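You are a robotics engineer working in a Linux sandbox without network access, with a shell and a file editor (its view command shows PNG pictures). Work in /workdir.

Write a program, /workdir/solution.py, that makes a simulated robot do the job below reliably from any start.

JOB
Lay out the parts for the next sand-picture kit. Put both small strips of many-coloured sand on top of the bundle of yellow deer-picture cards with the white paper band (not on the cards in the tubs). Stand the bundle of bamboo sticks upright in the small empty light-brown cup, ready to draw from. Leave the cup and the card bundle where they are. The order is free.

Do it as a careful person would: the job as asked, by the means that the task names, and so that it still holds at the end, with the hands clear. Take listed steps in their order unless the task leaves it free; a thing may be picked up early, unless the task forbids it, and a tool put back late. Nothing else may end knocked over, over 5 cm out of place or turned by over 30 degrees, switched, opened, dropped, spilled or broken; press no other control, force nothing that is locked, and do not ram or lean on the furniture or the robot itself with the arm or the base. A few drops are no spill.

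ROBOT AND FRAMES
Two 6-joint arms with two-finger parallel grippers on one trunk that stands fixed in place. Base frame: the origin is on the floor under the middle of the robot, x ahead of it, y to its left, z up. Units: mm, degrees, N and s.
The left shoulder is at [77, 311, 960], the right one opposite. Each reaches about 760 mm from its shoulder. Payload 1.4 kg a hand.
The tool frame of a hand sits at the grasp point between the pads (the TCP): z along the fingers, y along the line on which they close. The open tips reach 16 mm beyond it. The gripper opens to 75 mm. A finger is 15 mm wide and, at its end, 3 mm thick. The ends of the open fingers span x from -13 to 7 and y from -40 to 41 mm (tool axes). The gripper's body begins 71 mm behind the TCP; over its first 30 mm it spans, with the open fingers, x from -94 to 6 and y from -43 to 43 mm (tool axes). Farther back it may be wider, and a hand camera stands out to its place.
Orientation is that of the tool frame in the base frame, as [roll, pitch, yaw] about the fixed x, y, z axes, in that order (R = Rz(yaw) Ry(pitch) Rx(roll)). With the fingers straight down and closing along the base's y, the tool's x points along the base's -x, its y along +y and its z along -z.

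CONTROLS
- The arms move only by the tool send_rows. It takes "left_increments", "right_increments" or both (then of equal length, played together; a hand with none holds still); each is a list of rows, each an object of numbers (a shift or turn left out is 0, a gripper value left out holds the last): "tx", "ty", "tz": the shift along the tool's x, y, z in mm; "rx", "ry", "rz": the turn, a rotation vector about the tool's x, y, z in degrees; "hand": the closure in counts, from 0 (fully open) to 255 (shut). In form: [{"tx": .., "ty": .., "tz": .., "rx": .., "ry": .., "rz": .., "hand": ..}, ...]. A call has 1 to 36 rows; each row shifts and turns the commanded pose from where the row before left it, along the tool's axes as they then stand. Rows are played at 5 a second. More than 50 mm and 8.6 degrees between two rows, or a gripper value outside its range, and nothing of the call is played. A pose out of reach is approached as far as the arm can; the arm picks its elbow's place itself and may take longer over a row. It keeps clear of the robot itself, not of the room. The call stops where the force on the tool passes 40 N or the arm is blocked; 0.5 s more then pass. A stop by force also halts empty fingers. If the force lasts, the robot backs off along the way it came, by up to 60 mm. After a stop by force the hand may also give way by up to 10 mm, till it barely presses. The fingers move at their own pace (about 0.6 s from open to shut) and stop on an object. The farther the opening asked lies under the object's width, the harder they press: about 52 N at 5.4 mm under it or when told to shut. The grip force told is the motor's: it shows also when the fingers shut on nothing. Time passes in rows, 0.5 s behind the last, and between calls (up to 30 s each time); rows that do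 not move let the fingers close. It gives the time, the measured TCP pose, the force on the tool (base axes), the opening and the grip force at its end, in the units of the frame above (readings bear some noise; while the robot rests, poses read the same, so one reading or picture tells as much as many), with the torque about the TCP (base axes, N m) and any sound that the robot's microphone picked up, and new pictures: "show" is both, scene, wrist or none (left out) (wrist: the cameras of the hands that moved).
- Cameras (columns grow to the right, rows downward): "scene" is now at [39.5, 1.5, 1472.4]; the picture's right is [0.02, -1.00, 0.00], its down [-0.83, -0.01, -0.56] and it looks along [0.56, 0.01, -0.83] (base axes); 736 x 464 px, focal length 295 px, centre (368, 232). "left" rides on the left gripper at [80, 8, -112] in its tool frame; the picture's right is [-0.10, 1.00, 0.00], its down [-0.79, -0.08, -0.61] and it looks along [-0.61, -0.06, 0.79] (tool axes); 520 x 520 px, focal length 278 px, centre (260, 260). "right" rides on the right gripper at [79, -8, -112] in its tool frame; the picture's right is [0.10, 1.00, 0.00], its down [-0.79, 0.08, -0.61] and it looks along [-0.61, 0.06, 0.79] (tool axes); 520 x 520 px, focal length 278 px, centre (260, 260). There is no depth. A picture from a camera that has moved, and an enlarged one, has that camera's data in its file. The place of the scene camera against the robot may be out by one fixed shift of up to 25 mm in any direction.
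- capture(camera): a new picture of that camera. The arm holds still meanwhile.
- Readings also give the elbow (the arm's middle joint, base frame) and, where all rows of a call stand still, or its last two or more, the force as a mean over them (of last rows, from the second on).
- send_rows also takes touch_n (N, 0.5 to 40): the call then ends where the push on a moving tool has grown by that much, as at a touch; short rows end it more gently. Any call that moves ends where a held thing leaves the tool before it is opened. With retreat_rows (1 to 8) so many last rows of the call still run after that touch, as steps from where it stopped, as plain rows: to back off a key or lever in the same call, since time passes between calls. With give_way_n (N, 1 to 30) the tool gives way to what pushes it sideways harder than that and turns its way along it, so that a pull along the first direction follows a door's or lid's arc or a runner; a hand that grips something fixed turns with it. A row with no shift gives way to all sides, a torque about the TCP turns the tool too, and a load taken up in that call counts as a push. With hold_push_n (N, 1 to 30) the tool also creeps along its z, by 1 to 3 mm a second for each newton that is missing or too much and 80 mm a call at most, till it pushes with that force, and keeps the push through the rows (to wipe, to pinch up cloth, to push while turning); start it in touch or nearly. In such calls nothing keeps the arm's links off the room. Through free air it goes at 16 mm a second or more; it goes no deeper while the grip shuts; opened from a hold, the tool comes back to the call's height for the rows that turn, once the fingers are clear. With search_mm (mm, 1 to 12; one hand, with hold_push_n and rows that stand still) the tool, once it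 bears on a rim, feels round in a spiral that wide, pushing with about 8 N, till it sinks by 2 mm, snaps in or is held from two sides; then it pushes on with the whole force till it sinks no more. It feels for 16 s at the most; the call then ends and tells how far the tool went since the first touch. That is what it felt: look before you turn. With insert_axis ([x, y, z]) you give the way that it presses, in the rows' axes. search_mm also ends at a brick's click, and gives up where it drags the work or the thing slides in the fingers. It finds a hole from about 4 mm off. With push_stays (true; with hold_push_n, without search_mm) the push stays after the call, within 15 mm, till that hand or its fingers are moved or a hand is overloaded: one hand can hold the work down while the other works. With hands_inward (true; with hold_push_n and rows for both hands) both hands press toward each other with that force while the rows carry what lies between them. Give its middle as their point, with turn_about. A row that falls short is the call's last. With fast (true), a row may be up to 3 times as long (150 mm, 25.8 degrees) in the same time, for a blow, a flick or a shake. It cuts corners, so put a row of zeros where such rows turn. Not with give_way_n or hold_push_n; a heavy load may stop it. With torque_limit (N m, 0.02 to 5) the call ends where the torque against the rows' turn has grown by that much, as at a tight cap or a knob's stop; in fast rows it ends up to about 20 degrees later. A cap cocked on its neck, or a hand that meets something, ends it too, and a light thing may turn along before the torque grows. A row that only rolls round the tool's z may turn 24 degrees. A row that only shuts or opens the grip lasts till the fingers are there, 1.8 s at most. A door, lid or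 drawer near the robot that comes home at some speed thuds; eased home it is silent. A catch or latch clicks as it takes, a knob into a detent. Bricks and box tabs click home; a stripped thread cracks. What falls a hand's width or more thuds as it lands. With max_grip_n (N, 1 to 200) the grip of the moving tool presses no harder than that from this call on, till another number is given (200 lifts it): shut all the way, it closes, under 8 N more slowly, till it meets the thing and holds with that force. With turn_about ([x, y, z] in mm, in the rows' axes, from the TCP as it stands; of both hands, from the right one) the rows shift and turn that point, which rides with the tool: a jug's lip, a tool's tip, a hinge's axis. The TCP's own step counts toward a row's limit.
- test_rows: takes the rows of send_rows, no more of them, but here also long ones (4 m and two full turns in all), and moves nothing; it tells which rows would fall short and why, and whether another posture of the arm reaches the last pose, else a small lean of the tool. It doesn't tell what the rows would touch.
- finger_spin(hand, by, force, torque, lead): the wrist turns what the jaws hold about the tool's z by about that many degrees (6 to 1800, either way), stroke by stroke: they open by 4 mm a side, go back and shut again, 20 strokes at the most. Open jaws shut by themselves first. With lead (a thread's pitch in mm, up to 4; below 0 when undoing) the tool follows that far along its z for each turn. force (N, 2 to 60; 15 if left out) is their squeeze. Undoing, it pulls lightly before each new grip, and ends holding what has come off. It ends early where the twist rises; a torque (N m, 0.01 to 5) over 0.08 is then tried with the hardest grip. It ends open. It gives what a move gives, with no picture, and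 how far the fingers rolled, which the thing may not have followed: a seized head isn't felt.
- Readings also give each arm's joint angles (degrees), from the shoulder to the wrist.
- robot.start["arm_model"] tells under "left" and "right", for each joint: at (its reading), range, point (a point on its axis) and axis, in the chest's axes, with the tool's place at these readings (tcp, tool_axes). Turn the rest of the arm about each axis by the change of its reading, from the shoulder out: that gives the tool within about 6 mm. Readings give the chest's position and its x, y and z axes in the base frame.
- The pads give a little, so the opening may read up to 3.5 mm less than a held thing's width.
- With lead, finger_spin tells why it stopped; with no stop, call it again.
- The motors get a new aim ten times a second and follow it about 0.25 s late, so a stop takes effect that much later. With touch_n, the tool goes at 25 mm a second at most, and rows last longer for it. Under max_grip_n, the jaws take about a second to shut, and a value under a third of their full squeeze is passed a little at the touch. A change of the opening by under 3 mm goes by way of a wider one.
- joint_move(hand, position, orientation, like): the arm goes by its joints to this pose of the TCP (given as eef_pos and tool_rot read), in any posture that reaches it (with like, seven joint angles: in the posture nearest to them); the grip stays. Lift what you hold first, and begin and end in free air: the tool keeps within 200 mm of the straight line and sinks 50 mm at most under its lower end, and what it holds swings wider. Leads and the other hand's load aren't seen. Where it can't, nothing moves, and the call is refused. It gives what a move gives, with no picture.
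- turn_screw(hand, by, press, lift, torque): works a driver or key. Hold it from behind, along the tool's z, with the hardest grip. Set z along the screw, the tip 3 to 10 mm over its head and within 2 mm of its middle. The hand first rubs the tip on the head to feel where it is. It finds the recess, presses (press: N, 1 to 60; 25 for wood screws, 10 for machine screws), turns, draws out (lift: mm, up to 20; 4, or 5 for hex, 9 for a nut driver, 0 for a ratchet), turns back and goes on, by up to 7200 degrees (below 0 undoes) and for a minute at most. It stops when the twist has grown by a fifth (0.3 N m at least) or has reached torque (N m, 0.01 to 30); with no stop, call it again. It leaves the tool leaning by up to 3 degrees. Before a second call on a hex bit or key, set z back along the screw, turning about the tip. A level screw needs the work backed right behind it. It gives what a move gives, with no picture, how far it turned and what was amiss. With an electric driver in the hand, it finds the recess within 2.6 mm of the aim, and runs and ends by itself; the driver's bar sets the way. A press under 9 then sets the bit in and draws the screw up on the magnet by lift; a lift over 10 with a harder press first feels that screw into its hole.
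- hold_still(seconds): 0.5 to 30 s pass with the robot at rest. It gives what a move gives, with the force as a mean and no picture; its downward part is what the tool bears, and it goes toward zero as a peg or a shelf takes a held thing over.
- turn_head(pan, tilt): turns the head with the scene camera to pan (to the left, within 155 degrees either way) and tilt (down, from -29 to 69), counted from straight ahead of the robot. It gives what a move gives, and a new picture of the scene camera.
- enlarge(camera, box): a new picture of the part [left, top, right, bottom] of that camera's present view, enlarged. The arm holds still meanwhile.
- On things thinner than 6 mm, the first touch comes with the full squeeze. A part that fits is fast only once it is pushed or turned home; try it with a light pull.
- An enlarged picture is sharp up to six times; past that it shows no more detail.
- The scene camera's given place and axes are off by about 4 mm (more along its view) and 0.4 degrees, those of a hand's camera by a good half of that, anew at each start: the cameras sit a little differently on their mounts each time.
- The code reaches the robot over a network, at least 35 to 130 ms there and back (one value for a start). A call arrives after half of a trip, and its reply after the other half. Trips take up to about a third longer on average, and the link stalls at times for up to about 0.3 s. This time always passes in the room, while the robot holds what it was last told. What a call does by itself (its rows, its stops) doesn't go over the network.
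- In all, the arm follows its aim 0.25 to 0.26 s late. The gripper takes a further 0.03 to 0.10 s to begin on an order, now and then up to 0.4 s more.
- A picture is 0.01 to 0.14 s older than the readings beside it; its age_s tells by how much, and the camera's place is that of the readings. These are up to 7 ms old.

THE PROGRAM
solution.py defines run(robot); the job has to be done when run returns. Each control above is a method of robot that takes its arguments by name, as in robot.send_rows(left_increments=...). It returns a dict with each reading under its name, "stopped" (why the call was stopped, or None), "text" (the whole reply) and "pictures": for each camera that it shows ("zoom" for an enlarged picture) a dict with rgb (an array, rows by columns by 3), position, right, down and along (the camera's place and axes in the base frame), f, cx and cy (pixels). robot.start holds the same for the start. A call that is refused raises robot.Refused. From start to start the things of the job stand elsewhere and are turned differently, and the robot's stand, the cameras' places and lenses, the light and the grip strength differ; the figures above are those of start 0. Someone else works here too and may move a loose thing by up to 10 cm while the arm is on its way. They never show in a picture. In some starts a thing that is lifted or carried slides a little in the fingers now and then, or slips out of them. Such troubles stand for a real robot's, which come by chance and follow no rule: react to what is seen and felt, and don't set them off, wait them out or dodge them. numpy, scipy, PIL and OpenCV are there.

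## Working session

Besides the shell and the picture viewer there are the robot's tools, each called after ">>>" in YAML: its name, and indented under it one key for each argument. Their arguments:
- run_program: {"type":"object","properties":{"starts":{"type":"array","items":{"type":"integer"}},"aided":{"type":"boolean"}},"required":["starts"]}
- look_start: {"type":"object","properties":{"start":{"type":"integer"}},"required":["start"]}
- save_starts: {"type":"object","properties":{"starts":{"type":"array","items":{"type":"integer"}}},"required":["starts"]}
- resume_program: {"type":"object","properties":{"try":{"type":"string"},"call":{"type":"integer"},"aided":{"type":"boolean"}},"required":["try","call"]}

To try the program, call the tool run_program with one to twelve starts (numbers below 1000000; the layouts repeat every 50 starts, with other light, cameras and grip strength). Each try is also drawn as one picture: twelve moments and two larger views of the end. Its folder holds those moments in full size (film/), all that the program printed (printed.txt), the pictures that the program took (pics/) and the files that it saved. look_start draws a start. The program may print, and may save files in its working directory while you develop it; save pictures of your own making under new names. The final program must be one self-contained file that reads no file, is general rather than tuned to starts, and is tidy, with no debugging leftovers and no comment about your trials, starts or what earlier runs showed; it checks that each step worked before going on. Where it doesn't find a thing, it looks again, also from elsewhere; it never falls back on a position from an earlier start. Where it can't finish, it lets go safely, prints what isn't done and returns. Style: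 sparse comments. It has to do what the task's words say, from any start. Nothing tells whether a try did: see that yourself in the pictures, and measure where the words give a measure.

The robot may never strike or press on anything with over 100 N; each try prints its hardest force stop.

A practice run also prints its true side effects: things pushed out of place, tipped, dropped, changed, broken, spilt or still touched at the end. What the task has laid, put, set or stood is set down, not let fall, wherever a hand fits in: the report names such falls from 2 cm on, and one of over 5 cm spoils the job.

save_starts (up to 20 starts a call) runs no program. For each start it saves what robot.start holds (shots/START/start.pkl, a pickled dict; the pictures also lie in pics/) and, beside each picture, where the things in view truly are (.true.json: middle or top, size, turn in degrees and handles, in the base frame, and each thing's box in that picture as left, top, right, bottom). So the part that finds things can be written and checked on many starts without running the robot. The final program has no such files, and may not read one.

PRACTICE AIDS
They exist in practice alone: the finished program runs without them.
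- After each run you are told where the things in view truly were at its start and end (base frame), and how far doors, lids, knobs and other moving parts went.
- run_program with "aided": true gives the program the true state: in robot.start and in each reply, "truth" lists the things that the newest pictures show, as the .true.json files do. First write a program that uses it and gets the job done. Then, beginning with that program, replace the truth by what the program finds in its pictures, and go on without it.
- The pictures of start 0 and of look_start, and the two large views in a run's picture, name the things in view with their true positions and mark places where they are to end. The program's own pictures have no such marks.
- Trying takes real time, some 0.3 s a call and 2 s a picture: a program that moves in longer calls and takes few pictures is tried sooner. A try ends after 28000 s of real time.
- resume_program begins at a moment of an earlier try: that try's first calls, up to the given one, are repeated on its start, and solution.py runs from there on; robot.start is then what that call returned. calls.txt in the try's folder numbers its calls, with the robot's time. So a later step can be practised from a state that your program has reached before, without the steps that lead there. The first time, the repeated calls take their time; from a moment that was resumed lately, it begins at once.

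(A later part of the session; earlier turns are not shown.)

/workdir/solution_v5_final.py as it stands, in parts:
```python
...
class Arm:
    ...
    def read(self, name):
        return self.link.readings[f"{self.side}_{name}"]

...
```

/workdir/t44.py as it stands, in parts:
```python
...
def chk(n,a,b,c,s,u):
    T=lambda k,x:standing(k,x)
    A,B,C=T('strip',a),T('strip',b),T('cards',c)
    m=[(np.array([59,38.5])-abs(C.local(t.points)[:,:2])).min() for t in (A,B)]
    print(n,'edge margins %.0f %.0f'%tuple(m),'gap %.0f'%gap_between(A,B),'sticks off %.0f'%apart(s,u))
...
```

```bash
cd /workdir; cat > t60.py <<'EOF'
from t44 import chk
chk(247,(228,292,58),(262,272,58),(230,291,-32),(430,146),(431,146))
chk(248,(399,41,122),(363,18,-59),(387,33,-148),(454,-193),(455,-193))
chk(300,(430,75,168),(440,123,-13),(438,96,-102),(533,-171),(535,-171))
chk(301,(196,276,-73),(237,289,-71),(201,279,17),(441,164),(442,162))
chk(303,(420,71,-12),(414,30,-13),(419,42,78),(483,-142),(485,-140))
chk(305,(191,419,-96),(142,461,158),(161,431,-21),(259,207),(260,206))
chk(307,(422,41,69),(381,50,70),(410,42,159),(497,-121),(499,-122))
chk(311,(372,128,-26),(385,169,-25),(376,141,65),(476,-9),(476,-9))
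chk(317,(419,257,85),(368,262,-79),(399,257,174),(508,-112),(509,-111))
chk(321,(371,-91,64),(412,-114,64),(394,-103,154),(438,-282),(440,-283))
chk(345,(493,197,150),(473,164,-30),(479,174,60),(569,-134),(568,-134))
chk(349,(421,-39,-55),(393,-63,-69),(419,-43,-146),(500,-180),(502,-180))
EOF
python3 t60.py | paste - -; cmp solution.py solution_v5_final.py && echo same; grep -n "^import\|^from" solution.py; grep -n "#" solution.py | cut -c1-140; python3 - <<'EOF'
import ast,re
s=open('/workdir/solution.py').read(); t=ast.parse(s)
names=[n.name for n in ast.walk(t) if isinstance(n,(ast.FunctionDef,ast.ClassDef))]+[x.id for n in t.body if isinstance(n,ast.Assign) for tg in n.targets for x in ast.walk(tg) if isinstance(x,ast.Name)]
print('unused:',[n for n in names if len(re.findall(r'\b'+n+r'\b',s))<2])
EOF
cat runs/061_start232/printed.txt
```

```text
247 edge margins 11 10 gap 16 sticks off 1	248 edge margins 11 11 gap 19 sticks off 1
300 edge margins 8 8 gap 26 sticks off 2	301 edge margins 10 9 gap 19 sticks off 2
303 edge margins 6 9 gap 18 sticks off 3	305 edge margins 9 3 gap 16 sticks off 1
307 edge margins 8 8 gap 18 sticks off 2	311 edge margins 9 8 gap 19 sticks off 0
317 edge margins 9 8 gap 21 sticks off 1	321 edge margins 11 10 gap 24 sticks off 2
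345 edge margins 11 11 gap 16 sticks off 1	349 edge margins 9 8 gap 8 sticks off 2
same
6:import copy
7:from contextlib import suppress
8:from dataclasses import dataclass, replace
9:from functools import cached_property
10:from itertools import product
12:import cv2
13:import numpy as np
14:from scipy.optimize import least_squares
15:from scipy.spatial import cKDTree
16:from scipy.spatial.transform import Rotation
24:# Round things as (height, radius) pairs.
38:# How far each joint trails its command through friction, and the travel over which that builds up.
207:        # Unlike the counter's edge, a joint has tiles on both sides.
683:# A finger's back edge and thickness at each tool z, and balls (x, y, z, radius) for the rest of the hand.
1127:# A strip this far out is first drawn nearer, unless it can be taken in a way that costs no more than this.
1230:        # If it cannot be stood up in one go, it is first laid where a hand can come at its top end.
1423:            # An arm's reach is known exactly only once it has taken a picture, so those near enough take turns.
1464:        # From here a lying bundle may show only its end.
1471:            # A strip is so flat that the fingertips have to rest on what it lies on.
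unused: ['run']
Trying again: the sand strip slipped out of the fingers.
```

View /workdir/runs/063_start305/film.png

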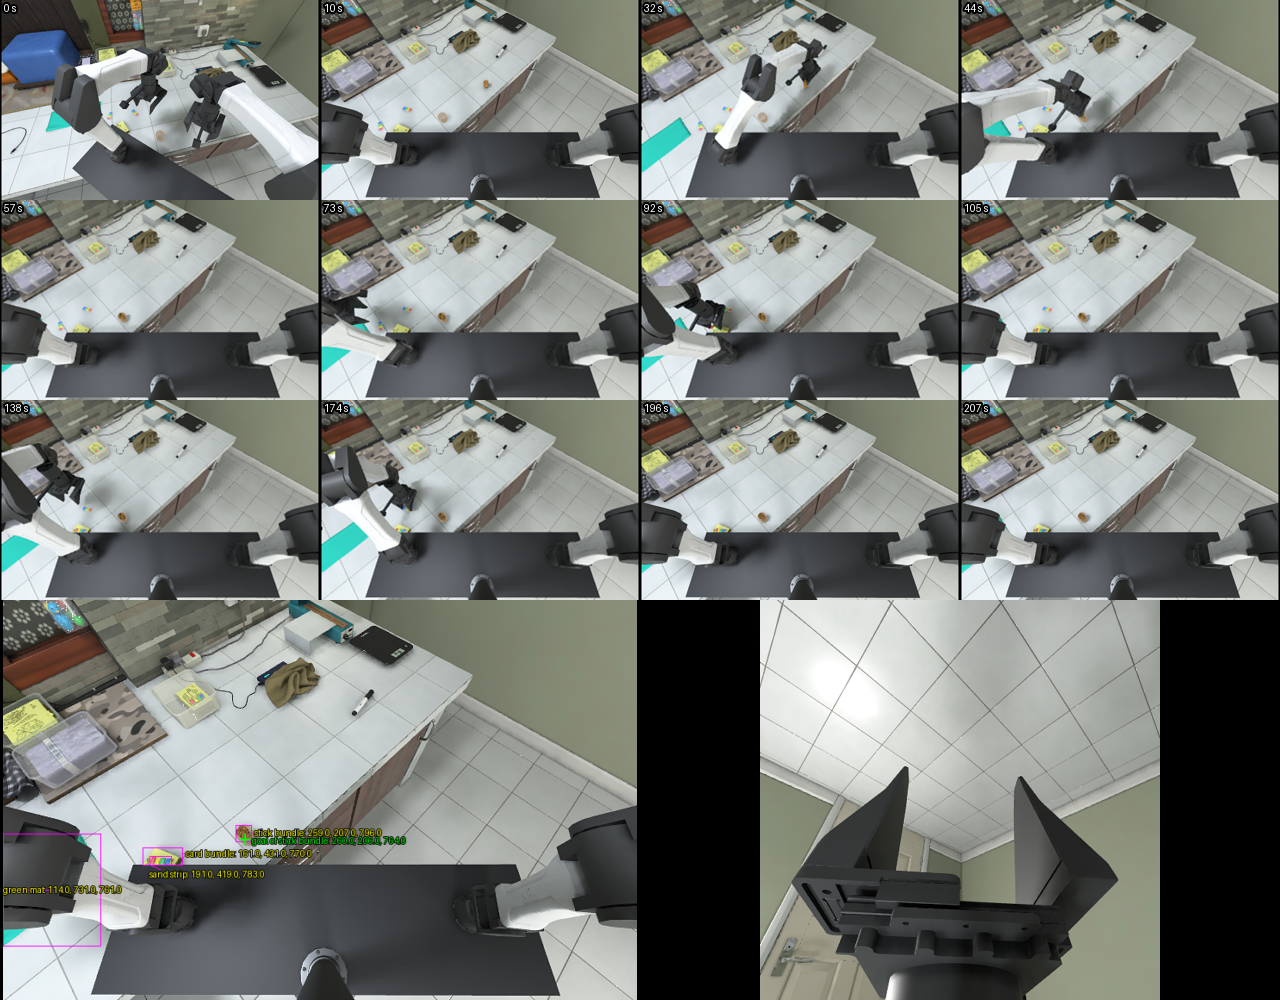

